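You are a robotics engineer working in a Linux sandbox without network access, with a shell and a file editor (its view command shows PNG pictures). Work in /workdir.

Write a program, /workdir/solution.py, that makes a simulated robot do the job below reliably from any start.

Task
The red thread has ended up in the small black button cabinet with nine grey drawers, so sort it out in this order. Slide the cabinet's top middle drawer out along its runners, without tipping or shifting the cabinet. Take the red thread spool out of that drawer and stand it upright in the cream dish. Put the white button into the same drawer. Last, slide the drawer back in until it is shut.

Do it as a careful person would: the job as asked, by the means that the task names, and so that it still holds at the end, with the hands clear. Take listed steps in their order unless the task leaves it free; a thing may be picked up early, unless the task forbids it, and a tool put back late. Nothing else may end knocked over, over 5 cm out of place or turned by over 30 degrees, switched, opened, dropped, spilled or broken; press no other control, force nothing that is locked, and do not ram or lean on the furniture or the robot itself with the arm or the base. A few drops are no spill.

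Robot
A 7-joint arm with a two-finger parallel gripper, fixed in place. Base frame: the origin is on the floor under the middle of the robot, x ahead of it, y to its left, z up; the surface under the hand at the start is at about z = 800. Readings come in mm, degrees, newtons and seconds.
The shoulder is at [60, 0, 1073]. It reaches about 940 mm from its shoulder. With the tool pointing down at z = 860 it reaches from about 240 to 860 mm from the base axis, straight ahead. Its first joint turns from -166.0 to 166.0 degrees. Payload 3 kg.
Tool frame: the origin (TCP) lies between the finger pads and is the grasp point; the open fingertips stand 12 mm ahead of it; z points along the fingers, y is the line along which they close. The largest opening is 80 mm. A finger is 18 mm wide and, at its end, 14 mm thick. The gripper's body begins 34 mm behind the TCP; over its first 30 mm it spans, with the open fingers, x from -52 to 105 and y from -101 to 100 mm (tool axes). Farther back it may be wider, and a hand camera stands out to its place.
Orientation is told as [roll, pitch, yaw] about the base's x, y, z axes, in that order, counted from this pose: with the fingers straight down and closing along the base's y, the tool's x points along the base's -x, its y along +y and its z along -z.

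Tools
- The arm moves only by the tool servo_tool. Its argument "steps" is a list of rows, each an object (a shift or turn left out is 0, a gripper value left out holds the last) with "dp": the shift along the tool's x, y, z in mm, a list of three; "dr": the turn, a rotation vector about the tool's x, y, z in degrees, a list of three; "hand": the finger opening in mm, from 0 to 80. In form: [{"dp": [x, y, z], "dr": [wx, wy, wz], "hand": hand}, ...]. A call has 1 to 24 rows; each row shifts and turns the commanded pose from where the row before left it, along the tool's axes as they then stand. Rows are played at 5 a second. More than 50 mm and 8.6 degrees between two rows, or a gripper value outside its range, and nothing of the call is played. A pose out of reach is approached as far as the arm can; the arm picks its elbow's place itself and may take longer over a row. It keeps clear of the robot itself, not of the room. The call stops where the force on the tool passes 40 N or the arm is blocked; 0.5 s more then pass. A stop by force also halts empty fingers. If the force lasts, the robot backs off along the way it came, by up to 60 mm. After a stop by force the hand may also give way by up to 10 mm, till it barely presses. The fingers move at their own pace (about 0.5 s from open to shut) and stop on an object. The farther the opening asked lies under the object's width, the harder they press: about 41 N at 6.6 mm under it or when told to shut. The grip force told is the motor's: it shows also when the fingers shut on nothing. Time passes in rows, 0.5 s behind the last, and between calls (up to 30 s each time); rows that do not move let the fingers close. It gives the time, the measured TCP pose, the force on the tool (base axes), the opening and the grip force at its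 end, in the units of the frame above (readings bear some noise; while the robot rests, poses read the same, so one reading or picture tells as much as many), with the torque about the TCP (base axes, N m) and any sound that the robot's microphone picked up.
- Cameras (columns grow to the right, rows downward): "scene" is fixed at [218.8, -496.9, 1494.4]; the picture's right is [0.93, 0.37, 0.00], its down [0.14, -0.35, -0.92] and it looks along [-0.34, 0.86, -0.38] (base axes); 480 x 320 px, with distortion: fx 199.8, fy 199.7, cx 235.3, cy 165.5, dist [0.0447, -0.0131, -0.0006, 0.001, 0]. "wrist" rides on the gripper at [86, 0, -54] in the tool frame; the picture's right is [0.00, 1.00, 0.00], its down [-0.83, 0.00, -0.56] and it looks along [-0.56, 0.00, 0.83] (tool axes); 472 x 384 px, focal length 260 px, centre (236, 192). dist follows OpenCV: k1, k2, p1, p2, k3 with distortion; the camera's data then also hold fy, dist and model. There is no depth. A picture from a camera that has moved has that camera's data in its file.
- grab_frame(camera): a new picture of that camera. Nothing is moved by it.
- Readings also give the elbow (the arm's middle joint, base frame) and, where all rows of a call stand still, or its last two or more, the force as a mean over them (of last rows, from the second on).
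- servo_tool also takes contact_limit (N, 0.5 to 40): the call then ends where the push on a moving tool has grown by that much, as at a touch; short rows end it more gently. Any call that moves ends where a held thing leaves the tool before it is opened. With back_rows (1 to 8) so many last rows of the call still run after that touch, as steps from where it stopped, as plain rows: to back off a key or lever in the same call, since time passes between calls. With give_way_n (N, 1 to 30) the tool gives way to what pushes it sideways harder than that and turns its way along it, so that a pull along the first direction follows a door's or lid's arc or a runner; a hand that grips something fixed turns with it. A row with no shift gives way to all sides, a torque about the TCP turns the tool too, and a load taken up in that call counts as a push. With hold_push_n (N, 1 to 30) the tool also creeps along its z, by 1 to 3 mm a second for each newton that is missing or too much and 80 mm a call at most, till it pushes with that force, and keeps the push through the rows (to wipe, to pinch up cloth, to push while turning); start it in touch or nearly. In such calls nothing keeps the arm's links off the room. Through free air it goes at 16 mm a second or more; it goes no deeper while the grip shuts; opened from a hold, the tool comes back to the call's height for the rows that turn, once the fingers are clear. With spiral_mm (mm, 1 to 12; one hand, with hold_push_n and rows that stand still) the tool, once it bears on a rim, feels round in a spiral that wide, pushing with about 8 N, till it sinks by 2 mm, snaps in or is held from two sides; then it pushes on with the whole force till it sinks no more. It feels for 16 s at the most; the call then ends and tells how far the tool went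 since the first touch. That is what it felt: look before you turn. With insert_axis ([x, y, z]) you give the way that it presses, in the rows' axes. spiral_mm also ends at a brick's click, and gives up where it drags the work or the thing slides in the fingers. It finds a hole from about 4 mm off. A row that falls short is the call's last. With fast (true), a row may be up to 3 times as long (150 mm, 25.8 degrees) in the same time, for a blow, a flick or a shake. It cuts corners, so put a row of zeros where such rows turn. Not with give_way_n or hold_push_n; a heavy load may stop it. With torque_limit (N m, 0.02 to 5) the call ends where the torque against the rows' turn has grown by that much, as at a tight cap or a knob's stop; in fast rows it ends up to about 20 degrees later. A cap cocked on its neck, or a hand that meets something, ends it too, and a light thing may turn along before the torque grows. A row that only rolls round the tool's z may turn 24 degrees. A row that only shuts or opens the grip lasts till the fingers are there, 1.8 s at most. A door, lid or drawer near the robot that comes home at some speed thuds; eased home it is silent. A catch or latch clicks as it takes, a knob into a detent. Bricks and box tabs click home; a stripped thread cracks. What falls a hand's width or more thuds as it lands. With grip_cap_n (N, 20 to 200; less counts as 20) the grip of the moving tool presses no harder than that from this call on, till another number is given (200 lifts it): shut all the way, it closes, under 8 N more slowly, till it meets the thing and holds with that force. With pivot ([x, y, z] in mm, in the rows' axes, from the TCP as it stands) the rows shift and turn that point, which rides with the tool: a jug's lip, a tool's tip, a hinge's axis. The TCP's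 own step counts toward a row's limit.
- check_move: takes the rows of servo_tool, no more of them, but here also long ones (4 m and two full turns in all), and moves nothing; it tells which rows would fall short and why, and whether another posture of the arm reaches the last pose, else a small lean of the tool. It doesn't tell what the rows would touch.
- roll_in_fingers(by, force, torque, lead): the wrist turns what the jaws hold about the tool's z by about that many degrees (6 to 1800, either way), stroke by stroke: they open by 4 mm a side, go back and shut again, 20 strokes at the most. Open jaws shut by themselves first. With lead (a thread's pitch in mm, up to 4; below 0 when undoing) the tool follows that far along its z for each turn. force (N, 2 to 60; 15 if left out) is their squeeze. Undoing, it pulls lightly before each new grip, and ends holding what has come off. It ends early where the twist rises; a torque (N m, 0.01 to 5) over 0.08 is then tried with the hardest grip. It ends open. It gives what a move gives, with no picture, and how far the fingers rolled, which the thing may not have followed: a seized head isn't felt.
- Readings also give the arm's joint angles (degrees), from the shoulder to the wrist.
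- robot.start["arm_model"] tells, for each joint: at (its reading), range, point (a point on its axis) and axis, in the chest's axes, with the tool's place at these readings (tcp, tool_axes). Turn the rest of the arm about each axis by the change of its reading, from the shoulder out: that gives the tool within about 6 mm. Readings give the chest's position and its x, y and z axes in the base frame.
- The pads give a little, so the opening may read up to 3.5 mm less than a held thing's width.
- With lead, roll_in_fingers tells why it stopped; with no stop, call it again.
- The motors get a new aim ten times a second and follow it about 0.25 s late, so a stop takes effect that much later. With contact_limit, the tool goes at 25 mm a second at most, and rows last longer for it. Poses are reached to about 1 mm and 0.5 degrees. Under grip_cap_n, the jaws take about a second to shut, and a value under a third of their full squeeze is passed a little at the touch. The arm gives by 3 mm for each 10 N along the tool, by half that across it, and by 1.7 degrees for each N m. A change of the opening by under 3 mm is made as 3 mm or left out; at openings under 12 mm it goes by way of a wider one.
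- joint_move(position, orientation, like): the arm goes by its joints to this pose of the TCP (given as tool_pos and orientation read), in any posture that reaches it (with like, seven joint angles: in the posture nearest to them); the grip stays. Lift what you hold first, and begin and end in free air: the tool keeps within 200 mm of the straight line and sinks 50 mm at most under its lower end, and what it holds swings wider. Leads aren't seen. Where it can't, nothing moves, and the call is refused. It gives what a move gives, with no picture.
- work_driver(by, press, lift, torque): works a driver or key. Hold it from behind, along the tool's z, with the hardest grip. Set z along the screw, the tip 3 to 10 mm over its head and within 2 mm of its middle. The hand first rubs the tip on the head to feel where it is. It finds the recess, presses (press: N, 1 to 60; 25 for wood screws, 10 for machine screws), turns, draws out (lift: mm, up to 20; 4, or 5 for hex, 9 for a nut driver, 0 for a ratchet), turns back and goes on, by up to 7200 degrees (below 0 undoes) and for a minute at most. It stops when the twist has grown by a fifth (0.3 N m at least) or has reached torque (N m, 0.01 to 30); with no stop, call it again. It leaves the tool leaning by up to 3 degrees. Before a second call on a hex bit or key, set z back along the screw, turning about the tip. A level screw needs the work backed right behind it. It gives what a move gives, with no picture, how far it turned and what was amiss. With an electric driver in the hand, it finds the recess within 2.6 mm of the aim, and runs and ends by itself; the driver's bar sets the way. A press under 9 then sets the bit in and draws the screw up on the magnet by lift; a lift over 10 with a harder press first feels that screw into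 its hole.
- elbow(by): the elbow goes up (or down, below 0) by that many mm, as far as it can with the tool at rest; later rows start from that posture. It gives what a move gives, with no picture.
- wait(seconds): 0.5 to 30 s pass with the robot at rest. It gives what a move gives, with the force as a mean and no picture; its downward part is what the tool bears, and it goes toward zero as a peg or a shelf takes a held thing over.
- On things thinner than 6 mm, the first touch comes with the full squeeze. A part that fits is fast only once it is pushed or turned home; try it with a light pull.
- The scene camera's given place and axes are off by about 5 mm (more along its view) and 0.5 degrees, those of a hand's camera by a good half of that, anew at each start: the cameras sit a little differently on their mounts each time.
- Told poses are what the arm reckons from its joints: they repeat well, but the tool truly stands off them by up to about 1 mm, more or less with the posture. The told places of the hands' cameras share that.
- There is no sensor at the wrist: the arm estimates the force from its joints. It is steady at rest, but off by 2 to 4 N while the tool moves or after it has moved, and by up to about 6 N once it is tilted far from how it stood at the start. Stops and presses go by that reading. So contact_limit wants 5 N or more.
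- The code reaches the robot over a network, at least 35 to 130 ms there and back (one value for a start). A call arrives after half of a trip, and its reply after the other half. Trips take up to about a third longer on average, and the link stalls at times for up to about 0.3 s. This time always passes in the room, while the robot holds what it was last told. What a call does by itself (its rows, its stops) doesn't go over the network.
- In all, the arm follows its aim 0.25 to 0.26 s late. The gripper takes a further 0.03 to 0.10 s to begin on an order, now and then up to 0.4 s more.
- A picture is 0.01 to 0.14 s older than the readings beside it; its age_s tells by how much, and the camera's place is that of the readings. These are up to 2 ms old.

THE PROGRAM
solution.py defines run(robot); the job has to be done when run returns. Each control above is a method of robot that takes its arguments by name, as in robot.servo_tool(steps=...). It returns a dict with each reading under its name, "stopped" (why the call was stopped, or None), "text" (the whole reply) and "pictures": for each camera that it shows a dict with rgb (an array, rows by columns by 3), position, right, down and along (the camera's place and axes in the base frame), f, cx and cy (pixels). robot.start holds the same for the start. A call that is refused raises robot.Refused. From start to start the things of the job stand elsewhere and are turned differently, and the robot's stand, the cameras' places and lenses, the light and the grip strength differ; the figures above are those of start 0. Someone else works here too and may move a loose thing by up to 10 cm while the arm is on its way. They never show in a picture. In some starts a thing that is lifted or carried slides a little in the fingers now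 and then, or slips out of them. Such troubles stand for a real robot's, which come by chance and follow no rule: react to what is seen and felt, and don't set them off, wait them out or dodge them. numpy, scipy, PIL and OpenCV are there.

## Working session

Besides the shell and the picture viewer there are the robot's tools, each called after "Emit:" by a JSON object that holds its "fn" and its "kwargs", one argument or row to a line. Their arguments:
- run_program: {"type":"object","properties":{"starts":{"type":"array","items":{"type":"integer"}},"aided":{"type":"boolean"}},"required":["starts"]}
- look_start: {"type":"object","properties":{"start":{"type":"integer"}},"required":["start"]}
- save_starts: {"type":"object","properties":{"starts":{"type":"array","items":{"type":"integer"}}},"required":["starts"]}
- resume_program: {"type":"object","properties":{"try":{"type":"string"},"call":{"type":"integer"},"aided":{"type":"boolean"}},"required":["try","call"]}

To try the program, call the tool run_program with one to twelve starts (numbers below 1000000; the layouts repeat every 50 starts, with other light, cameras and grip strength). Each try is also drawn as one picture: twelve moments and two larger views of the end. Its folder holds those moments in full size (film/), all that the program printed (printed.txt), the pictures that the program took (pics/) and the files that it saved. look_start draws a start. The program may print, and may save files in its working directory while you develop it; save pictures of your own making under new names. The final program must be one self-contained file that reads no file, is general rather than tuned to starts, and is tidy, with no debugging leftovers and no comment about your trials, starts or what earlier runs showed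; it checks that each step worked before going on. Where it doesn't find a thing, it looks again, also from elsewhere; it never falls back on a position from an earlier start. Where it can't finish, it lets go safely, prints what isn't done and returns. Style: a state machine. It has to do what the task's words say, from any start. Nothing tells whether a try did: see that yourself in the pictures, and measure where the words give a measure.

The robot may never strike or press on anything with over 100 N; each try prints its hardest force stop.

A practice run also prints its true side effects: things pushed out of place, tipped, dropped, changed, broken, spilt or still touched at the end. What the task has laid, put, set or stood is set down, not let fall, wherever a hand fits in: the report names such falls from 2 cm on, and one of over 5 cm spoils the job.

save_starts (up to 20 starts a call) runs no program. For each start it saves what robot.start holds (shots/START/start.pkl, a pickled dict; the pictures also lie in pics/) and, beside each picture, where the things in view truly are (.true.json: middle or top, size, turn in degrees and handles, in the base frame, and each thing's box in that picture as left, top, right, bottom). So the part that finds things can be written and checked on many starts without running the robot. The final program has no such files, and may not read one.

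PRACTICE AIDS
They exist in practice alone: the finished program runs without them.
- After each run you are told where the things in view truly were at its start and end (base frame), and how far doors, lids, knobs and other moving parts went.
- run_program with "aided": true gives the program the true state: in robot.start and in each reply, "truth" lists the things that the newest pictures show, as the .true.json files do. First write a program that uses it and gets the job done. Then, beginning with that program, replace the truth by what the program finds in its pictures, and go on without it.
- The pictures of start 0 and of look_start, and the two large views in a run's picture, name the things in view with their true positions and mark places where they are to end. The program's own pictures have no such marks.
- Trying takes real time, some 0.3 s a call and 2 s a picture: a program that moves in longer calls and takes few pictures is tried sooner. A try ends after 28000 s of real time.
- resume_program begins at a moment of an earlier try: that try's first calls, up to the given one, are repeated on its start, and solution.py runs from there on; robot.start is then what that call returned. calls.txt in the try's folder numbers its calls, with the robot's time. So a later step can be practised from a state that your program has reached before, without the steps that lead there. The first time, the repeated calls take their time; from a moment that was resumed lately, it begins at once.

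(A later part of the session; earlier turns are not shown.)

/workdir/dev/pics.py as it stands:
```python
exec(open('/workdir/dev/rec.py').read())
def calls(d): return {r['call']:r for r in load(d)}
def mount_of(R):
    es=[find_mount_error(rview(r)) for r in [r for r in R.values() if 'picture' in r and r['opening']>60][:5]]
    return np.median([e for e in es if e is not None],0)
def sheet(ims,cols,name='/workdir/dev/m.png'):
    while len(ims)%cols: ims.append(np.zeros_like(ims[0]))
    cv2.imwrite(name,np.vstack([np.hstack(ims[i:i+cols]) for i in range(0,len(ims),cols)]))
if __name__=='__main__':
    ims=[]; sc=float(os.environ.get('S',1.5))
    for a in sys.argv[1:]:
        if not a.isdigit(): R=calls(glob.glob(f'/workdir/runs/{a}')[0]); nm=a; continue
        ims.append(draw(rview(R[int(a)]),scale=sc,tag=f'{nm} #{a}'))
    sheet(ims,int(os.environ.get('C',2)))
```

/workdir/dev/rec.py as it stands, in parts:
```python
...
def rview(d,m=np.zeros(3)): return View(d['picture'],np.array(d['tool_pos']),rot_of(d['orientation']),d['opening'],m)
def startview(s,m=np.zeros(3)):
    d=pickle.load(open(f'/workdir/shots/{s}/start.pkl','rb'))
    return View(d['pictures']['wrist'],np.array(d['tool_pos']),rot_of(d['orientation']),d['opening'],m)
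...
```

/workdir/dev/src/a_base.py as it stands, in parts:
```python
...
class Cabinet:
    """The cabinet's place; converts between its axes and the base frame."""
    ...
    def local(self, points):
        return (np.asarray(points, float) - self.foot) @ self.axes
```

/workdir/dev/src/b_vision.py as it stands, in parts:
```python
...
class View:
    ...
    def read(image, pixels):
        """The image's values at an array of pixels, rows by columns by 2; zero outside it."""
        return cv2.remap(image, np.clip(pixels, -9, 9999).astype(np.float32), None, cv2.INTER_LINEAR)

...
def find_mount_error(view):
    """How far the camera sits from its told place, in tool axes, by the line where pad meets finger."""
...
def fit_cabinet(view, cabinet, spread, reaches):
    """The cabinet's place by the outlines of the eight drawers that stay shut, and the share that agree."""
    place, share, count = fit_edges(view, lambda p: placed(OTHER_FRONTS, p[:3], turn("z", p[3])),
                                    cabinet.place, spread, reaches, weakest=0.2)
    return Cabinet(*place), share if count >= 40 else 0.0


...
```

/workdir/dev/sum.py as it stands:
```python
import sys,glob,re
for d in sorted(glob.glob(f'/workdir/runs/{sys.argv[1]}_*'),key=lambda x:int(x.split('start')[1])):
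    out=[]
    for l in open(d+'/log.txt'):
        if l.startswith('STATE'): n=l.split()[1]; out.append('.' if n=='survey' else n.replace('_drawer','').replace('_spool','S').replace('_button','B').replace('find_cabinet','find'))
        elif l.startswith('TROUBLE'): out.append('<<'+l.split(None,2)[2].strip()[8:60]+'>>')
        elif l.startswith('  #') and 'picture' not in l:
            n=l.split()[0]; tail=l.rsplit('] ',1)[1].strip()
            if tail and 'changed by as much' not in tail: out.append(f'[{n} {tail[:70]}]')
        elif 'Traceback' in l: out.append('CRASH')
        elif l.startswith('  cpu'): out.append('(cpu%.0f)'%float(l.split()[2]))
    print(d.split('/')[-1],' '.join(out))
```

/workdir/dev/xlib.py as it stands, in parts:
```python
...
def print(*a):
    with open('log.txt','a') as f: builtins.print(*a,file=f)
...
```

Emit:
{"fn": "run_program", "kwargs": {
  "starts": [1,4,9,22,27,43],
  "aided": true
}}

```text
start 1: the program ran to its end; ended at 138 s after 100 calls; force stops 0; side effects: none; picture: runs/013_start1/film.png
truly, at the start (base frame, mm): top centre drawer of the button cabinet middle [330.0, 718.0, 987.0], slid to 0.0 (shut 0.0, open 115.0); button dish top [382.0, 525.0, 806.0], turned -175.0 degrees; button middle [264.0, 604.0, 802.0], turned -118.0 degrees; top left drawer of the button cabinet middle [231.0, 718.0, 987.0], slid to 0.0 (shut 0.0, open 115.0)
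truly, at the end (base frame, mm): top centre drawer of the button cabinet middle [330.0, 717.0, 987.0], slid to 0.0 (shut 0.0, open 115.0); thread spool middle [382.0, 524.0, 828.0], turned -93.0 degrees; button dish top [382.0, 525.0, 806.0], turned -175.0 degrees; top right drawer of the button cabinet middle [429.0, 716.0, 987.0], slid to 0.0 (shut 0.0, open 115.0); top left drawer of the button cabinet middle [231.0, 718.0, 987.0], slid to 0.0 (shut 0.0, open 115.0); button middle [330.0, 746.0, 968.0], turned -91.0 degrees; button dish middle [382.0, 525.0, 813.0], turned -175.0 degrees; middle centre drawer of the button cabinet middle [330.0, 717.0, 908.0], slid to 0.0 (shut 0.0, open 115.0); button cabinet middle [330.0, 724.0, 920.0], turned -91.0 degrees; middle right drawer of the button cabinet middle [429.0, 716.0, 908.0], slid to 0.0 (shut 0.0, open 115.0); middle left drawer of the button cabinet middle [231.0, 718.0, 908.0], slid to 0.0 (shut 0.0, open 115.0); bottom centre drawer of the button cabinet middle [330.0, 717.0, 830.0], slid to 0.0 (shut 0.0, open 115.0); button middle [550.0, 420.0, 802.0], turned -90.0 degrees; bottom right drawer of the button cabinet middle [429.0, 716.0, 830.0], slid to 0.0 (shut 0.0, open 115.0); bottom left drawer of the button cabinet middle [231.0, 718.0, 830.0], slid to 0.0 (shut 0.0, open 115.0)
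truly, parts that move: top centre drawer of the button cabinet slides from 0 (shut) to 115 (open) mm: 0 at the start, 0 to 107.6 on the way, 0 at the end; top left drawer of the button cabinet slides from 0 (shut) to 115 (open) mm: 0 at the start, 0 to 0 on the way, 0 at the end; top right drawer of the button cabinet slides from 0 (shut) to 115 (open) mm: 0 at the start, 0 to 0 on the way, 0 at the end; middle centre drawer of the button cabinet slides from 0 (shut) to 115 (open) mm: 0 at the start, 0 to 0 on the way, 0 at the end; middle left drawer of the button cabinet slides from 0 (shut) to 115 (open) mm: 0 at the start, 0 to 0 on the way, 0 at the end; middle right drawer of the button cabinet slides from 0 (shut) to 115 (open) mm: 0 at the start, 0 to 0 on the way, 0 at the end; bottom centre drawer of the button cabinet slides from 0 (shut) to 115 (open) mm: 0 at the start, 0 to 0 on the way, 0 at the end; bottom left drawer of the button cabinet slides from 0 (shut) to 115 (open) mm: 0 at the start, 0 to 0 on the way, 0 at the end
Done: the spool stands in the dish, the white button is in the drawer, and the drawer is shut.

start 4: the program ran to its end; ended at 124 s after 90 calls; force stops 1, the hardest at 71 N; side effects: none; picture: runs/013_start4/film.png
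truly, at the start (base frame, mm): top centre drawer of the button cabinet middle [230.0, 668.0, 987.0], slid to 0.0 (shut 0.0, open 115.0); button dish top [307.0, 475.0, 806.0], turned 75.0 degrees; button middle [130.0, 325.0, 802.0], turned 94.0 degrees; top left drawer of the button cabinet middle [131.0, 668.0, 987.0], slid to 0.0 (shut 0.0, open 115.0)
truly, at the end (base frame, mm): top centre drawer of the button cabinet middle [230.0, 670.0, 987.0], slid to 0.0 (shut 0.0, open 115.0); thread spool middle [308.0, 474.0, 828.0], turned -98.0 degrees; button dish top [307.0, 475.0, 806.0], turned 75.0 degrees; top left drawer of the button cabinet middle [131.0, 671.0, 987.0], slid to 0.0 (shut 0.0, open 115.0); top right drawer of the button cabinet middle [328.0, 670.0, 987.0], slid to 0.0 (shut 0.0, open 115.0); button middle [230.0, 703.0, 968.0], turned -90.0 degrees; button dish middle [307.0, 475.0, 813.0], turned 75.0 degrees; middle centre drawer of the button cabinet middle [230.0, 670.0, 908.0], slid to 0.0 (shut 0.0, open 115.0); button cabinet middle [230.0, 677.0, 920.0], turned -90.0 degrees; middle left drawer of the button cabinet middle [131.0, 671.0, 908.0], slid to 0.0 (shut 0.0, open 115.0); middle right drawer of the button cabinet middle [328.0, 670.0, 908.0], slid to 0.0 (shut 0.0, open 115.0); bottom centre drawer of the button cabinet middle [230.0, 670.0, 830.0], slid to 0.0 (shut 0.0, open 115.0); button middle [450.0, 370.0, 802.0], turned -90.0 degrees; bottom left drawer of the button cabinet middle [131.0, 671.0, 830.0], slid to 0.0 (shut 0.0, open 115.0); bottom right drawer of the button cabinet middle [328.0, 670.0, 830.0], slid to 0.0 (shut 0.0, open 115.0)
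truly, parts that move: top centre drawer of the button cabinet slides from 0 (shut) to 115 (open) mm: 0 at the start, 0 to 111.4 on the way, 0 at the end; top left drawer of the button cabinet slides from 0 (shut) to 115 (open) mm: 0 at the start, 0 to 0 on the way, 0 at the end; top right drawer of the button cabinet slides from 0 (shut) to 115 (open) mm: 0 at the start, 0 to 0 on the way, 0 at the end; middle centre drawer of the button cabinet slides from 0 (shut) to 115 (open) mm: 0 at the start, 0 to 0 on the way, 0 at the end; middle right drawer of the button cabinet slides from 0 (shut) to 115 (open) mm: 0 at the start, 0 to 0 on the way, 0 at the end; middle left drawer of the button cabinet slides from 0 (shut) to 115 (open) mm: 0 at the start, 0 to 0 on the way, 0 at the end; bottom centre drawer of the button cabinet slides from 0 (shut) to 115 (open) mm: 0 at the start, 0 to 0 on the way, 0 at the end; bottom right drawer of the button cabinet slides from 0 (shut) to 115 (open) mm: 0 at the start, 0 to 0 on the way, 0 at the end
Done: the spool stands in the dish, the white button is in the drawer, and the drawer is shut.

start 9: the program ran to its end; ended at 117 s after 88 calls; force stops 0; side effects: none; picture: runs/013_start9/film.png
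truly, at the start (base frame, mm): top centre drawer of the button cabinet middle [280.0, 718.0, 987.0], slid to 0.0 (shut 0.0, open 115.0); button dish top [284.0, 535.0, 806.0], turned 91.0 degrees; button middle [196.0, 478.0, 802.0], turned -83.0 degrees
truly, at the end (base frame, mm): top centre drawer of the button cabinet middle [281.0, 720.0, 987.0], slid to 0.0 (shut 0.0, open 115.0); thread spool middle [283.0, 523.0, 828.0], turned -109.0 degrees; button dish top [284.0, 535.0, 806.0], turned 91.0 degrees; top right drawer of the button cabinet middle [380.0, 720.0, 987.0], slid to 0.0 (shut 0.0, open 115.0); top left drawer of the button cabinet middle [182.0, 719.0, 987.0], slid to 0.0 (shut 0.0, open 115.0); button middle [281.0, 752.0, 968.0], turned -90.0 degrees; button dish middle [284.0, 535.0, 813.0], turned 91.0 degrees; middle centre drawer of the button cabinet middle [281.0, 720.0, 908.0], slid to 0.0 (shut 0.0, open 115.0); button cabinet middle [281.0, 726.0, 920.0], turned -90.0 degrees; middle right drawer of the button cabinet middle [380.0, 720.0, 908.0], slid to 0.0 (shut 0.0, open 115.0); middle left drawer of the button cabinet middle [182.0, 719.0, 908.0], slid to 0.0 (shut 0.0, open 115.0); button middle [500.0, 420.0, 802.0], turned -90.0 degrees; bottom centre drawer of the button cabinet middle [281.0, 720.0, 830.0], slid to 0.0 (shut 0.0, open 115.0); bottom right drawer of the button cabinet middle [380.0, 720.0, 830.0], slid to 0.0 (shut 0.0, open 115.0); bottom left drawer of the button cabinet middle [182.0, 719.0, 830.0], slid to 0.0 (shut 0.0, open 115.0)
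truly, parts that move: top centre drawer of the button cabinet slides from 0 (shut) to 115 (open) mm: 0 at the start, 0 to 110.2 on the way, 0 at the end; top right drawer of the button cabinet slides from 0 (shut) to 115 (open) mm: 0 at the start, 0 to 0 on the way, 0 at the end; top left drawer of the button cabinet slides from 0 (shut) to 115 (open) mm: 0 at the start, 0 to 0 on the way, 0 at the end; middle centre drawer of the button cabinet slides from 0 (shut) to 115 (open) mm: 0 at the start, 0 to 0 on the way, 0 at the end; middle right drawer of the button cabinet slides from 0 (shut) to 115 (open) mm: 0 at the start, 0 to 0 on the way, 0 at the end; middle left drawer of the button cabinet slides from 0 (shut) to 115 (open) mm: 0 at the start, 0 to 0 on the way, 0 at the end; bottom centre drawer of the button cabinet slides from 0 (shut) to 115 (open) mm: 0 at the start, 0 to 0 on the way, 0 at the end; bottom right drawer of the button cabinet slides from 0 (shut) to 115 (open) mm: 0 at the start, 0 to 0 on the way, 0 at the end
Done: the spool stands in the dish, the white button is in the drawer, and the drawer is shut.

start 22: the program ran to its end; ended at 141 s after 104 calls; force stops 0; side effects: none; picture: runs/013_start22/film.png
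truly, at the start (base frame, mm): top centre drawer of the button cabinet middle [330.0, 718.0, 987.0], slid to 0.0 (shut 0.0, open 115.0); button dish top [377.0, 470.0, 806.0], turned -10.0 degrees; button middle [318.0, 615.0, 802.0], turned 5.0 degrees
truly, at the end (base frame, mm): top centre drawer of the button cabinet middle [331.0, 718.0, 987.0], slid to 0.2 (shut 0.0, open 115.0); thread spool middle [378.0, 469.0, 828.0], turned -120.0 degrees; button dish top [377.0, 470.0, 806.0], turned -10.0 degrees; top left drawer of the button cabinet middle [232.0, 718.0, 987.0], slid to 0.0 (shut 0.0, open 115.0); middle left drawer of the button cabinet middle [232.0, 718.0, 908.0], slid to 0.0 (shut 0.0, open 115.0); button dish middle [377.0, 470.0, 813.0], turned -10.0 degrees; middle centre drawer of the button cabinet middle [331.0, 718.0, 908.0], slid to 0.0 (shut 0.0, open 115.0); button cabinet middle [331.0, 725.0, 920.0], turned -90.0 degrees; top right drawer of the button cabinet middle [430.0, 719.0, 987.0], slid to 0.0 (shut 0.0, open 115.0); bottom left drawer of the button cabinet middle [232.0, 718.0, 830.0], slid to 0.0 (shut 0.0, open 115.0); middle right drawer of the button cabinet middle [430.0, 719.0, 908.0], slid to 0.0 (shut 0.0, open 115.0); bottom centre drawer of the button cabinet middle [331.0, 718.0, 830.0], slid to 0.0 (shut 0.0, open 115.0); bottom right drawer of the button cabinet middle [430.0, 719.0, 830.0], slid to 0.0 (shut 0.0, open 115.0); button middle [550.0, 420.0, 802.0], turned -90.0 degrees
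truly, parts that move: top centre drawer of the button cabinet slides from 0 (shut) to 115 (open) mm: 0 at the start, 0 to 110.5 on the way, 0.2 at the end; top right drawer of the button cabinet slides from 0 (shut) to 115 (open) mm: 0 at the start, 0 to 0 on the way, 0 at the end; top left drawer of the button cabinet slides from 0 (shut) to 115 (open) mm: 0 at the start, 0 to 0 on the way, 0 at the end; middle centre drawer of the button cabinet slides from 0 (shut) to 115 (open) mm: 0 at the start, 0 to 0 on the way, 0 at the end; middle right drawer of the button cabinet slides from 0 (shut) to 115 (open) mm: 0 at the start, 0 to 0 on the way, 0 at the end; middle left drawer of the button cabinet slides from 0 (shut) to 115 (open) mm: 0 at the start, 0 to 0 on the way, 0 at the end; bottom centre drawer of the button cabinet slides from 0 (shut) to 115 (open) mm: 0 at the start, 0 to 0 on the way, 0 at the end; bottom right drawer of the button cabinet slides from 0 (shut) to 115 (open) mm: 0 at the start, 0 to 0 on the way, 0 at the end
Done: the spool stands in the dish, the white button is in the drawer, and the drawer is shut.

start 27: the program ran to its end; ended at 130 s after 95 calls; force stops 1, the hardest at 40 N; side effects: none; picture: runs/013_start27/film.png
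truly, at the start (base frame, mm): top centre drawer of the button cabinet middle [230.0, 768.0, 987.0], slid to 0.0 (shut 0.0, open 115.0); button dish top [227.0, 467.0, 806.0], turned -7.0 degrees; button middle [187.0, 667.0, 802.0], turned 109.0 degrees; top left drawer of the button cabinet middle [131.0, 768.0, 987.0], slid to 0.0 (shut 0.0, open 115.0)
truly, at the end (base frame, mm): top centre drawer of the button cabinet middle [229.0, 770.0, 987.0], slid to 0.1 (shut 0.0, open 115.0); thread spool middle [226.0, 469.0, 828.0], turned -110.0 degrees; button dish top [227.0, 467.0, 806.0], turned -7.0 degrees; top left drawer of the button cabinet middle [131.0, 771.0, 987.0], slid to 0.0 (shut 0.0, open 115.0); button dish middle [227.0, 467.0, 813.0], turned -7.0 degrees; middle left drawer of the button cabinet middle [131.0, 771.0, 908.0], slid to 0.0 (shut 0.0, open 115.0); middle centre drawer of the button cabinet middle [229.0, 770.0, 908.0], slid to 0.0 (shut 0.0, open 115.0); button cabinet middle [229.0, 777.0, 920.0], turned -91.0 degrees; top right drawer of the button cabinet middle [328.0, 769.0, 987.0], slid to 0.0 (shut 0.0, open 115.0); bottom left drawer of the button cabinet middle [131.0, 771.0, 830.0], slid to 0.0 (shut 0.0, open 115.0); middle right drawer of the button cabinet middle [328.0, 769.0, 908.0], slid to 0.0 (shut 0.0, open 115.0); bottom centre drawer of the button cabinet middle [229.0, 770.0, 830.0], slid to 0.0 (shut 0.0, open 115.0); bottom right drawer of the button cabinet middle [328.0, 769.0, 830.0], slid to 0.0 (shut 0.0, open 115.0)
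truly, parts that move: top centre drawer of the button cabinet slides from 0 (shut) to 115 (open) mm: 0 at the start, 0 to 110.4 on the way, 0.1 at the end; top left drawer of the button cabinet slides from 0 (shut) to 115 (open) mm: 0 at the start, 0 to 0 on the way, 0 at the end; top right drawer of the button cabinet slides from 0 (shut) to 115 (open) mm: 0 at the start, 0 to 0 on the way, 0 at the end; middle centre drawer of the button cabinet slides from 0 (shut) to 115 (open) mm: 0 at the start, 0 to 0 on the way, 0 at the end; middle left drawer of the button cabinet slides from 0 (shut) to 115 (open) mm: 0 at the start, 0 to 0 on the way, 0 at the end; middle right drawer of the button cabinet slides from 0 (shut) to 115 (open) mm: 0 at the start, 0 to 0 on the way, 0 at the end; bottom centre drawer of the button cabinet slides from 0 (shut) to 115 (open) mm: 0 at the start, 0 to 0 on the way, 0 at the end; bottom left drawer of the button cabinet slides from 0 (shut) to 115 (open) mm: 0 at the start, 0 to 0 on the way, 0 at the end
Done: the spool stands in the dish, the white button is in the drawer, and the drawer is shut.

start 43: the program ran to its end; ended at 197 s after 114 calls; force stops 0; side effects: none; picture: runs/013_start43/film.png
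truly, at the start (base frame, mm): top centre drawer of the button cabinet middle [330.0, 668.0, 987.0], slid to 0.0 (shut 0.0, open 115.0); button dish top [403.0, 497.0, 806.0], turned -147.0 degrees; button middle [441.0, 365.0, 802.0], turned 44.0 degrees; top left drawer of the button cabinet middle [231.0, 668.0, 987.0], slid to 0.0 (shut 0.0, open 115.0)
truly, at the end (base frame, mm): top centre drawer of the button cabinet middle [333.0, 665.0, 987.0], slid to 0.0 (shut 0.0, open 115.0); thread spool middle [403.0, 496.0, 828.0], turned -107.0 degrees; button dish top [403.0, 497.0, 806.0], turned -147.0 degrees; top left drawer of the button cabinet middle [235.0, 665.0, 987.0], slid to 0.0 (shut 0.0, open 115.0); top right drawer of the button cabinet middle [432.0, 666.0, 987.0], slid to 0.0 (shut 0.0, open 115.0); middle centre drawer of the button cabinet middle [333.0, 665.0, 908.0], slid to 0.0 (shut 0.0, open 115.0); button dish middle [403.0, 497.0, 813.0], turned -147.0 degrees; button cabinet middle [333.0, 672.0, 920.0], turned -90.0 degrees; middle left drawer of the button cabinet middle [235.0, 665.0, 908.0], slid to 0.0 (shut 0.0, open 115.0); middle right drawer of the button cabinet middle [432.0, 666.0, 908.0], slid to 0.0 (shut 0.0, open 115.0); button middle [550.0, 370.0, 802.0], turned -90.0 degrees; bottom centre drawer of the button cabinet middle [333.0, 665.0, 830.0], slid to 0.0 (shut 0.0, open 115.0); bottom left drawer of the button cabinet middle [235.0, 665.0, 830.0], slid to 0.0 (shut 0.0, open 115.0); bottom right drawer of the button cabinet middle [432.0, 666.0, 830.0], slid to 0.0 (shut 0.0, open 115.0)
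truly, parts that move: top centre drawer of the button cabinet slides from 0 (shut) to 115 (open) mm: 0 at the start, 0 to 108.3 on the way, 0 at the end; top left drawer of the button cabinet slides from 0 (shut) to 115 (open) mm: 0 at the start, 0 to 0 on the way, 0 at the end; top right drawer of the button cabinet slides from 0 (shut) to 115 (open) mm: 0 at the start, 0 to 0 on the way, 0 at the end; middle centre drawer of the button cabinet slides from 0 (shut) to 115 (open) mm: 0 at the start, 0 to 0 on the way, 0 at the end; middle left drawer of the button cabinet slides from 0 (shut) to 115 (open) mm: 0 at the start, 0 to 0 on the way, 0 at the end; middle right drawer of the button cabinet slides from 0 (shut) to 115 (open) mm: 0 at the start, 0 to 0 on the way, 0 at the end; bottom centre drawer of the button cabinet slides from 0 (shut) to 115 (open) mm: 0 at the start, 0 to 0 on the way, 0 at the end; bottom left drawer of the button cabinet slides from 0 (shut) to 115 (open) mm: 0 at the start, 0 to 0 on the way, 0 at the end
Done: the spool stands in the dish, the white button is in the drawer, and the drawer is shut.
```

```bash
cd /workdir; python3 dev/sum.py 013; for s in 4 27; do grep -n -B4 -A4 "passe\|force on the tool [^c]" runs/013_start$s/log.txt | cut -c1-330; echo; done
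```

```text
013_start1 find . pickB <<'the button was not gripped')>> . pull . spread . takeS standS parkS pickS standS . pickB putB . shut .
013_start4 find . pull . spread . takeS standS parkS pickS (cpu6) standS . pickB [#63 stopped in row 5: the force on the tool passed its limit at 71 N (the ] putB . shut [#86 heard: thud] .
013_start9 find . pull . spread . takeS standS parkS pickS standS . pickB putB . shut [#84 heard: thud] .
013_start22 find . pickB parkB [#14 stopped in row 7: the held thing left the tool; the commanded pose is ] <<'the arm was stopped on its way')>> . pull . spread . takeS standS parkS pickS standS . pickB putB . shut .
013_start27 find . pickB parkB . pull . spread . takeS standS . pickB [#64 stopped in row 6: the force on the tool passed its limit at 40 N (the ] putB . shut [#89 heard: thud] .
013_start43 find . pull . spread . takeS standS parkS pickS <<'the spool has moved')>> . pickS (cpu10) make_room . pickS standS . spread . pickB putB . shut [#110 heard: thud] .
77-  #59 servo 84.4 [129.3, 324.7, 870.9] [0, 0, 70] F [-1.0, -1.0, -0.5] op 33.6 q [-55, 17, 125, 167, -33, 27, 31] 
78-  #60 picture d=111.4 button[130, 325, 802] dish[307, 475, 813] button[450, 370, 802] cab[230, 676, 920]y-90.0t0
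79-  #61 servo 85.4 [129.4, 324.8, 844.1] [0, 0, 70] F [-0.3, -0.7, -0.8] op 33.6 q [-47, 9, 118, 167, -25, 19, 26] 
80-  #62 servo 86.9 [129.9, 324.3, 819.4] [0, 0, 70] F [-0.9, 0.4, 1.8] op 33.6 q [-33, -3, 115, 167, 16, 12, -3] 
81:  #63 servo 88.5 [129.5, 324.6, 812.4] [0, 0, 70] F [-1.8, -1.1, -0.8] op 33.6 q [-40, -6, 126, 166, 28, 11, -11] stopped in row 5: the force on the tool passed its limit at 71 N (the readings are from af
82-  #64 servo 89.3 [128.8, 324.4, 813.2] [0, 0, 70] F [-1.3, -0.6, -1.9] op 33.6 q [-40, -6, 125, 166, 27, 11, -10] 
83-  #65 servo 90.3 [129.0, 324.4, 813.1] [0, 0, 70] F [-1.4, -0.7, -1.7] op 20.2 q [-40, -6, 125, 166, 27, 11, -10] 
84-  #66 servo 91.0 [129.0, 324.3, 819.1] [0, 0, 70] F [-1.2, -0.2, -1.6] op 20.2 q [-33, -3, 115, 167, 16, 12, -3] 
85-  #67 servo 92.6 [129.5, 324.5, 879.4] [0, 0, 70] F [-0.4, -0.1, -2.8] op 20.2 q [-53, 22, 122, 166, -37, 31, 34] 

78-  #60 servo 86.1 [138.7, 526.3, 870.7] [0, -15, 89] F [-1.2, 0.0, 1.0] op 34.3 q [92, 14, -8, 140, 19, 11, -23] 
79-  #61 picture d=110.4 spool[226, 469, 828]t0 button[140, 538, 802] dish[227, 467, 813] cab[229, 776, 920]y-91.0t0
80-  #62 servo 87.1 [138.9, 535.9, 845.6] [0, -15, 90] F [0.0, 0.9, 0.6] op 34.3 q [89, 19, -5, 138, 22, 9, -26] 
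81-  #63 servo 88.7 [138.5, 542.2, 821.1] [0, -15, 90] F [-0.7, 0.4, 0.5] op 34.3 q [87, 23, -2, 136, 23, 6, -27] 
82:  #64 servo 90.3 [138.5, 542.5, 814.3] [0, -15, 90] F [-0.3, 0.6, 1.1] op 34.3 q [86, 24, -2, 135, 23, 6, -28] stopped in row 6: the force on the tool passed its limit at 40 N (the readings are from af
83-  #65 servo 91.1 [138.6, 542.7, 815.3] [0, -15, 90] F [0.7, 0.3, 0.0] op 34.3 q [86, 24, -2, 136, 23, 6, -28] 
84-  #66 servo 92.1 [138.6, 542.7, 815.3] [0, -15, 90] F [0.6, 0.2, 0.2] op 20.3 q [86, 24, -2, 136, 23, 6, -28] 
85-  #67 servo 93.0 [138.7, 542.2, 820.5] [0, -15, 90] F [0.3, 1.6, -1.1] op 20.3 q [87, 24, -2, 136, 23, 6, -27] 
86-  #68 servo 94.2 [139.1, 526.6, 879.1] [0, -15, 90] F [0.7, -0.4, 1.3] op 20.3 q [91, 13, -8, 140, 17, 12, -22] 
```

```bash
cd /workdir; sed -n 6,22p runs/013_start1/log.txt | cut -c1-230; echo; sed -n 6,26p runs/013_start22/log.txt | cut -c1-230; echo; grep -B6 -A6 "has moved" runs/013_start43/log.txt | cut -c1-230; echo; grep -A11 "STATE shut" runs/013_start9/log.txt | cut -c1-200; python3 - <<'E'
exec(open('/workdir/dev/pics.py').read().split('if __name__')[0])
R=calls('runs/013_start4'); print(R[63]['text'])
E
```

```text
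  #4 picture d=0.0 spool[330, 695, 988]t0 button[264, 604, 802] dish[382, 525, 813] cab[330, 725, 920]y-90.0t0 button[550, 420, 802]
  SEEN cab [329.6, 643.5, 800.3, -0.2] d 0.18 dish [381.3, 523.5, 806.8] [52.0, -119.9, 6.5] button [263.3, 602.7, 802.3] [-66.2, -41.1, 2.0] spool None baskets [[[188.0, -182.0, -22.0], [372.0, 112.0, 135.0]]]
STATE pick_button
  #5 servo 9.6 [261.0, 574.7, 866.9] [0, -28, 85] F [-1.7, 0.4, -0.2] op 34.4 q [56, 25, 18, 130, 29, -2, -43] 
  #6 picture d=0.0 button[264, 604, 802] dish[382, 525, 813] cab[330, 725, 920]y-90.0t0
  #7 servo 10.5 [262.1, 591.4, 844.3] [0, -28, 85] F [-0.3, 0.1, -0.3] op 34.4 q [58, 30, 17, 126, 28, -3, -43] 
  #8 servo 12.1 [262.7, 602.5, 821.4] [0, -28, 85] F [-0.9, 1.0, 0.0] op 34.4 q [58, 34, 16, 123, 27, -4, -42] 
  #9 servo 13.9 [262.8, 602.0, 815.1] [0, -28, 85] F [1.2, 1.3, -2.2] op 34.4 q [58, 35, 16, 123, 27, -5, -43] stopped in row 6: the force on the tool changed by as much as was asked; the commanded pos
  #10 servo 14.7 [262.1, 603.1, 814.9] [0, -28, 85] F [0.2, 0.6, -1.0] op 34.4 q [58, 36, 16, 123, 27, -5, -43] 
  #11 servo 15.7 [262.2, 603.1, 816.0] [0, -28, 85] F [-0.5, 1.0, -1.0] op 0.0 q [58, 35, 16, 123, 27, -5, -42] 
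  #12 servo 16.6 [263.0, 603.5, 816.1] [0, -28, 85] F [-0.1, 0.2, -0.7] op 34.0 q [58, 35, 16, 123, 27, -4, -43] 
  #13 servo 17.9 [260.5, 574.5, 868.1] [0, -28, 85] F [0.1, 0.6, -1.1] op 34.0 q [55, 25, 19, 130, 27, -2, -42] 
TROUBLE pick_button Trouble('the button was not gripped')
STATE survey
  #14 servo 20.1 [327.1, 460.6, 1150.8] [0, 8, 89] F [-0.2, 0.4, -0.6] op 79.9 q [63, -1, -2, 106, -4, 82, -27] 
  #15 picture d=0.0 spool[330, 695, 988]t0 button[210, 592, 802] dish[382, 525, 813] cab[330, 725, 920]y-90.0t0 button[550, 420, 802]
  SEEN cab [329.7, 643.3, 800.1, -0.1] d 0.0 dish [381.3, 523.3, 806.6] [51.9, -119.9, 6.5] button [209.5, 591.2, 802.1] [-120.0, -52.3, 2.0] spool None baskets [[[186.0, -182.0, -22.0], [372.0, 117.0, 135.0]]]

  #4 picture d=0.0 spool[330, 695, 988]t0 button[318, 615, 802] dish[377, 470, 813] cab[330, 725, 920]y-90.0t0 button[550, 420, 802]
  SEEN cab [330.1, 643.0, 799.8, 0.2] d 0.0 dish [377.6, 468.3, 806.3] [46.8, -174.9, 6.5] button [318.2, 612.9, 801.8] [-12.0, -30.1, 2.0] spool None baskets [[[188.0, -170.0, -22.0], [372.0, 175.0, 135.0]]]
STATE pick_button
  #5 servo 9.4 [307.5, 581.9, 866.6] [0, -31, 90] F [0.2, 1.1, 0.6] op 60.1 q [46, 29, 25, 124, 42, 1, -66] 
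  #6 picture d=0.0 button[318, 615, 802] dish[377, 470, 813] cab[330, 725, 920]y-90.0t0
  #7 servo 10.3 [306.5, 600.4, 844.1] [0, -31, 90] F [0.0, 0.2, 0.4] op 60.1 q [49, 34, 23, 120, 40, 0, -65] 
  #8 servo 11.9 [306.7, 613.3, 823.1] [0, -31, 90] F [0.1, 0.5, 0.8] op 60.1 q [50, 38, 23, 117, 39, -2, -65] 
  #9 servo 13.9 [307.2, 613.0, 815.0] [0, -31, 90] F [-0.4, 1.1, 2.4] op 60.1 q [49, 39, 23, 116, 39, -2, -65] stopped in row 7: the force on the tool changed by as much as was asked; the commanded pos
  #10 servo 14.7 [307.2, 613.1, 815.1] [0, -31, 90] F [0.0, 1.9, 1.5] op 60.1 q [49, 39, 23, 116, 39, -2, -65] 
  #11 servo 16.4 [307.2, 613.1, 816.1] [0, -31, 90] F [0.0, 2.0, 0.8] op 20.2 q [49, 39, 23, 116, 39, -2, -65] 
  #12 servo 17.2 [307.3, 613.1, 821.2] [0, -31, 90] F [0.5, 0.6, 0.0] op 20.2 q [50, 38, 23, 117, 39, -2, -65] 
  #13 servo 18.6 [307.3, 582.3, 873.0] [0, -31, 90] F [0.4, 1.7, 0.3] op 20.2 q [46, 28, 25, 125, 40, 1, -65] 
STATE park_button
  #14 servo 21.3 [230.3, 454.2, 1130.4] [0, 0, 70] F [0.4, 1.3, -0.5] op 0.0 q [67, -13, 2, 124, 0, 69, -1] stopped in row 7: the held thing left the tool; the commanded pose is now the measured one heard: thud
TROUBLE park_button Trouble('the arm was stopped on its way')
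STATE survey
  #15 servo 22.5 [331.5, 459.1, 1151.0] [0, 8, 90] F [0.4, 1.5, 1.3] op 79.9 q [63, -1, -2, 106, -4, 82, -29] 
  #16 picture d=0.0 spool[330, 695, 988]t0 button[218, 436, 802] dish[377, 470, 813] cab[330, 725, 920]y-90.0t0 button[550, 420, 802]
  SEEN cab [330.5, 643.4, 800.2, 0.2] d 0.22 dish [378.1, 468.5, 806.7] [46.9, -175.0, 6.5] button [218.7, 434.5, 802.2] [-112.6, -208.4, 2.0] spool None baskets [[[185.0, -175.0, -22.0], [372.0, 187.0, 135.0]]]
STATE pull_drawer
  #17 servo 24.7 [331.5, 592.9, 1052.9] [0, -35, 90] F [0.5, 2.0, 0.8] op 68.0 q [62, 8, 4, 121, 37, 22, -56] 

  #37 servo 57.9 [338.7, 383.6, 890.5] [0, 0, 55] F [-1.2, -0.5, -0.8] op 39.7 q [53, 6, 1, 142, -1, 32, 0] 
  #38 picture d=108.1 spool[341, 385, 821]t0 button[441, 365, 802] dish[403, 497, 813] button[550, 370, 802] cab[331, 671, 920]y-90.0t0
STATE pick_spool
  #39 servo 80.8 [339.1, 324.2, 890.2] [0, 0, 55] F [-0.5, -1.4, -0.2] op 43.8 q [50, -1, -1, 151, -1, 30, -5] 
  #40 servo 84.3 [323.6, 354.5, 875.0] [0, -35, 60] F [-2.0, -0.6, -1.2] op 43.8 q [89, 7, -30, 144, 148, 6, -146] 
  #41 picture d=108.1 spool[341, 385, 821]t0 button[441, 365, 802] dish[403, 497, 813] button[550, 370, 802] cab[331, 671, 920]y-90.0t0
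TROUBLE pick_spool Trouble('the spool has moved')
STATE survey
  #42 servo 88.1 [330.9, 402.7, 1150.3] [0, 8, 90] F [-1.1, -1.8, -1.3] op 79.7 q [50, -9, 7, 116, -3, 80, -32] 
  #43 picture d=108.1 spool[341, 385, 821]t0 button[441, 365, 802] button[331, 588, 968] dish[403, 497, 813] cab[331, 671, 920]y-90.0t0 button[550, 370, 802]
  #44 servo 90.0 [221.1, 399.6, 1100.8] [0, 5, 65] F [-1.2, 0.0, -0.9] op 79.7 q [52, -19, 14, 133, 5, 71, -1] 
  #45 picture d=108.1 spool[341, 385, 821]t0 button[441, 365, 802] cab[331, 671, 920]y-90.0t0 dish[403, 497, 813] button[550, 370, 802]
  SEEN cab [330.3, 590.6, 800.1, 0.2] d 108.36 dish [402.1, 496.2, 806.9] [71.4, -94.7, 6.8] button [440.8, 364.6, 802.4] [109.7, -226.5, 2.3] spool [340.3, 384.9, 821.6] [0.0, 0.0, 1.0] baskets [[[185.0, -167.0, -22.0], [372.0, 1

STATE shut_drawer
  #77 servo 100.1 [282.1, 482.6, 1051.3] [0, -35, 90] F [0.6, -1.8, -0.7] op 67.9 q [27, -13, 38, 142, 58, 26, -72] 
  #78 picture d=110.0 spool[283, 523, 828]t0 button[280, 582, 968] dish[284, 535, 813] cab[280, 725, 920]y-90.0t0
  #79 servo 100.9 [282.8, 501.9, 1024.3] [0, -35, 90] F [-0.1, -1.4, -1.7] op 67.9 q [27, -6, 40, 140, 57, 19, -72] 
  #80 servo 102.6 [282.8, 517.5, 1002.1] [0, -35, 90] F [-0.3, -1.2, -1.6] op 67.9 q [28, 0, 42, 138, 56, 14, -72] 
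  #81 servo 104.1 [282.9, 517.5, 1002.1] [0, -35, 90] F [-1.7, -3.3, -1.0] op 54.8 q [28, 0, 42, 138, 56, 14, -72] 
  #82 servo 104.8 [282.9, 517.5, 1002.1] [0, -35, 90] F [-0.9, -1.9, 3.3] op 54.8 q [28, 0, 42, 138, 56, 14, -72] 
  #83 servo 110.2 [282.2, 621.9, 1001.5] [0, -36, 91] F [-1.6, -5.9, 7.8] op 54.8 q [42, 16, 30, 123, 24, 10, -44] 
  #84 servo 111.8 [282.2, 628.7, 1001.5] [0, -36, 91] F [-1.1, -8.2, 6.6] op 54.8 q [43, 17, 29, 122, 23, 10, -43]  heard: thud
  #85 servo 113.2 [282.2, 628.6, 1001.5] [0, -36, 91] F [-0.1, -2.2, -2.0] op 67.9 q [43, 17, 29, 122, 23, 10, -43] 
  #86 servo 114.5 [282.7, 595.5, 1045.4] [0, -35, 90] F [-0.1, -0.6, -1.9] op 67.9 q [38, 7, 33, 126, 30, 17, -48] 
STATE survey
t: 88.5
tool_pos: [129.5, 324.6, 812.4]
orientation: [0.1, 0.0, 69.5]
contact_force: [-1.8, -1.1, -0.8]
torque: [0.21, -0.16, -0.03]
opening: 33.6
grasp_force: 0.1
joint angles: [-40.2, -6.3, 125.7, 166.3, 27.6, 11.3, -11.0]
elbow: [40.2, 104.0, 1382.0]
joints allow a turn about the tool's z of: [150.0, -210.0]
chest position: [0.0, -0.0, 1073.1]
chest axes: [[1.0, 0.0, 0.0], [0.0, 1.0, 0.0], [0.0, 0.0, 1.0]]
stops so far: 1, the hardest at 71 N
stopped in row 5: the force on the tool passed its limit at 71 N (the readings are from after the stop); the commanded pose is now the measured one
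```

```bash
cd /workdir; cat > dev/t15.py <<'E'
exec(open('/workdir/dev/pics.py').read().split('if __name__')[0])
es=np.array([e for e in (find_mount_error(startview(s)) for s in range(50)) if e is not None]); print(len(es),es.mean(0).round(2),es.std(0).round(2))
for d in sorted(glob.glob('runs/01[1-3]_*')):
    R=calls(d); m=mount_of(R); o=d+' m'+str(m.round(1))
    pics=[r for r in R.values() if 'picture' in r and r['truth']]
    n=0
    for r in pics:
        c=[t for t in r['truth'] if t['name']=='button cabinet' and 'centre' in t]
        if not c: continue
        x,y,z=c[0]['centre']; tc=Cabinet(x,y-80,800,0)
        l=tc.local(r['tool_pos'])
        kind='over' if abs(l[2]-350)<5 else 'handle' if abs(l[2]-252)<5 and abs(l[1]+50)<8 else None
        if not kind or kind in o: continue
        f,sh=fit_cabinet(rview(r,m),tc,(8,8,4,3),(6,4,2)); o+=f' {kind} {(f.place-tc.place).round(1)}'
    print(o)
E
python3 dev/t15.py; C=3 S=1 python3 dev/pics.py 013_start43 38 41 43 013_start1 6 15 013_start22 6
```

```text
50 [-0.06 -0.02  0.01] [2.01 2.04 2.98]
runs/011_start1 m[ 0.2 -1.2  0.9] over [-0.3 -1.3 -0.4 -0.2] handle [-1.  -0.8 -0.3 -0. ]
runs/011_start10 m[ 2.8  1.7 -6.1]
runs/011_start12 m[-1.5  0.2  2.2]
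runs/011_start13 m[-2.7  1.6  3.5] over [ 0.2 -1.9 -1.2  0. ] handle [-0.2 -1.3 -0.3 -0. ]
runs/011_start23 m[-2.8  1.9 -2.6] over [ 0.5  1.5  0.5 -0.2] handle [-0.5  0.5  0.1 -0.3]
runs/011_start27 m[ 0.2 -2.   0.3] over [-0.5  0.8 -0.4  0. ] handle [-1.1  0.2 -0.1  0.1]
runs/011_start35 m[ 0.9 -1.4 -2.6] over [-1.1 -0.7 -0.1 -0.3] handle [-0.5 -0.2 -0.8 -0. ]
runs/011_start37 m[ 0.6 -4.6  0.1] over [-2.7  2.2  0.8  0.3] handle [-0.2  1.2  0.5  0.7]
runs/011_start4 m[ 3.7  1.3 -0.8]
runs/011_start45 m[-1.7  3.3  2.2] over [-2.  -1.9 -0.9  0.3] handle [-0.4 -1.1 -1.1  0.4]
runs/011_start5 m[ 0.2 -0.5  3.6] over [-0.3 -0.4  1.   0.5] handle [-0.8  1.   0.2  0.6]
runs/011_start7 m[-1.   3.9  1.9]
runs/012_start3 m[ 0.  -1.  -2.4] over [ 1.1 -2.7 -0.4 -0.1] handle [-1.1 -1.1 -0.  -0.1]
runs/013_start1 m[-0.  -1.5  0.9] over [-0.2 -1.3  0.5 -0.2] handle [-0.5 -0.7 -0.1 -0. ]
runs/013_start22 m[-0.7 -2.7 -0.1] over [ 0.1 -1.6 -0.2  0.2] handle [ 1.1 -0.9 -0.1  0.2]
runs/013_start27 m[ 0.2 -2.3  0.1] over [-1.1  0.6 -0.6 -0.1] handle [-0.7  0.2  0.   0.1]
runs/013_start4 m[ 3.6  1.2 -0.8] over [ 1.9 -0.9 -0.4 -0.2] handle [-0.1 -0.1 -0.7 -0.3]
runs/013_start43 m[-1.9  2.9  1.7] over [-0.6 -1.3 -0.4  0. ] handle [ 0.3 -1.2  0.3  0.2]
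runs/013_start9 m[ 0.1 -2.  -1.2] over [-0.7 -1.8 -0.5  0.3] handle [ 1.  -0.8 -1.1  0.5]
```

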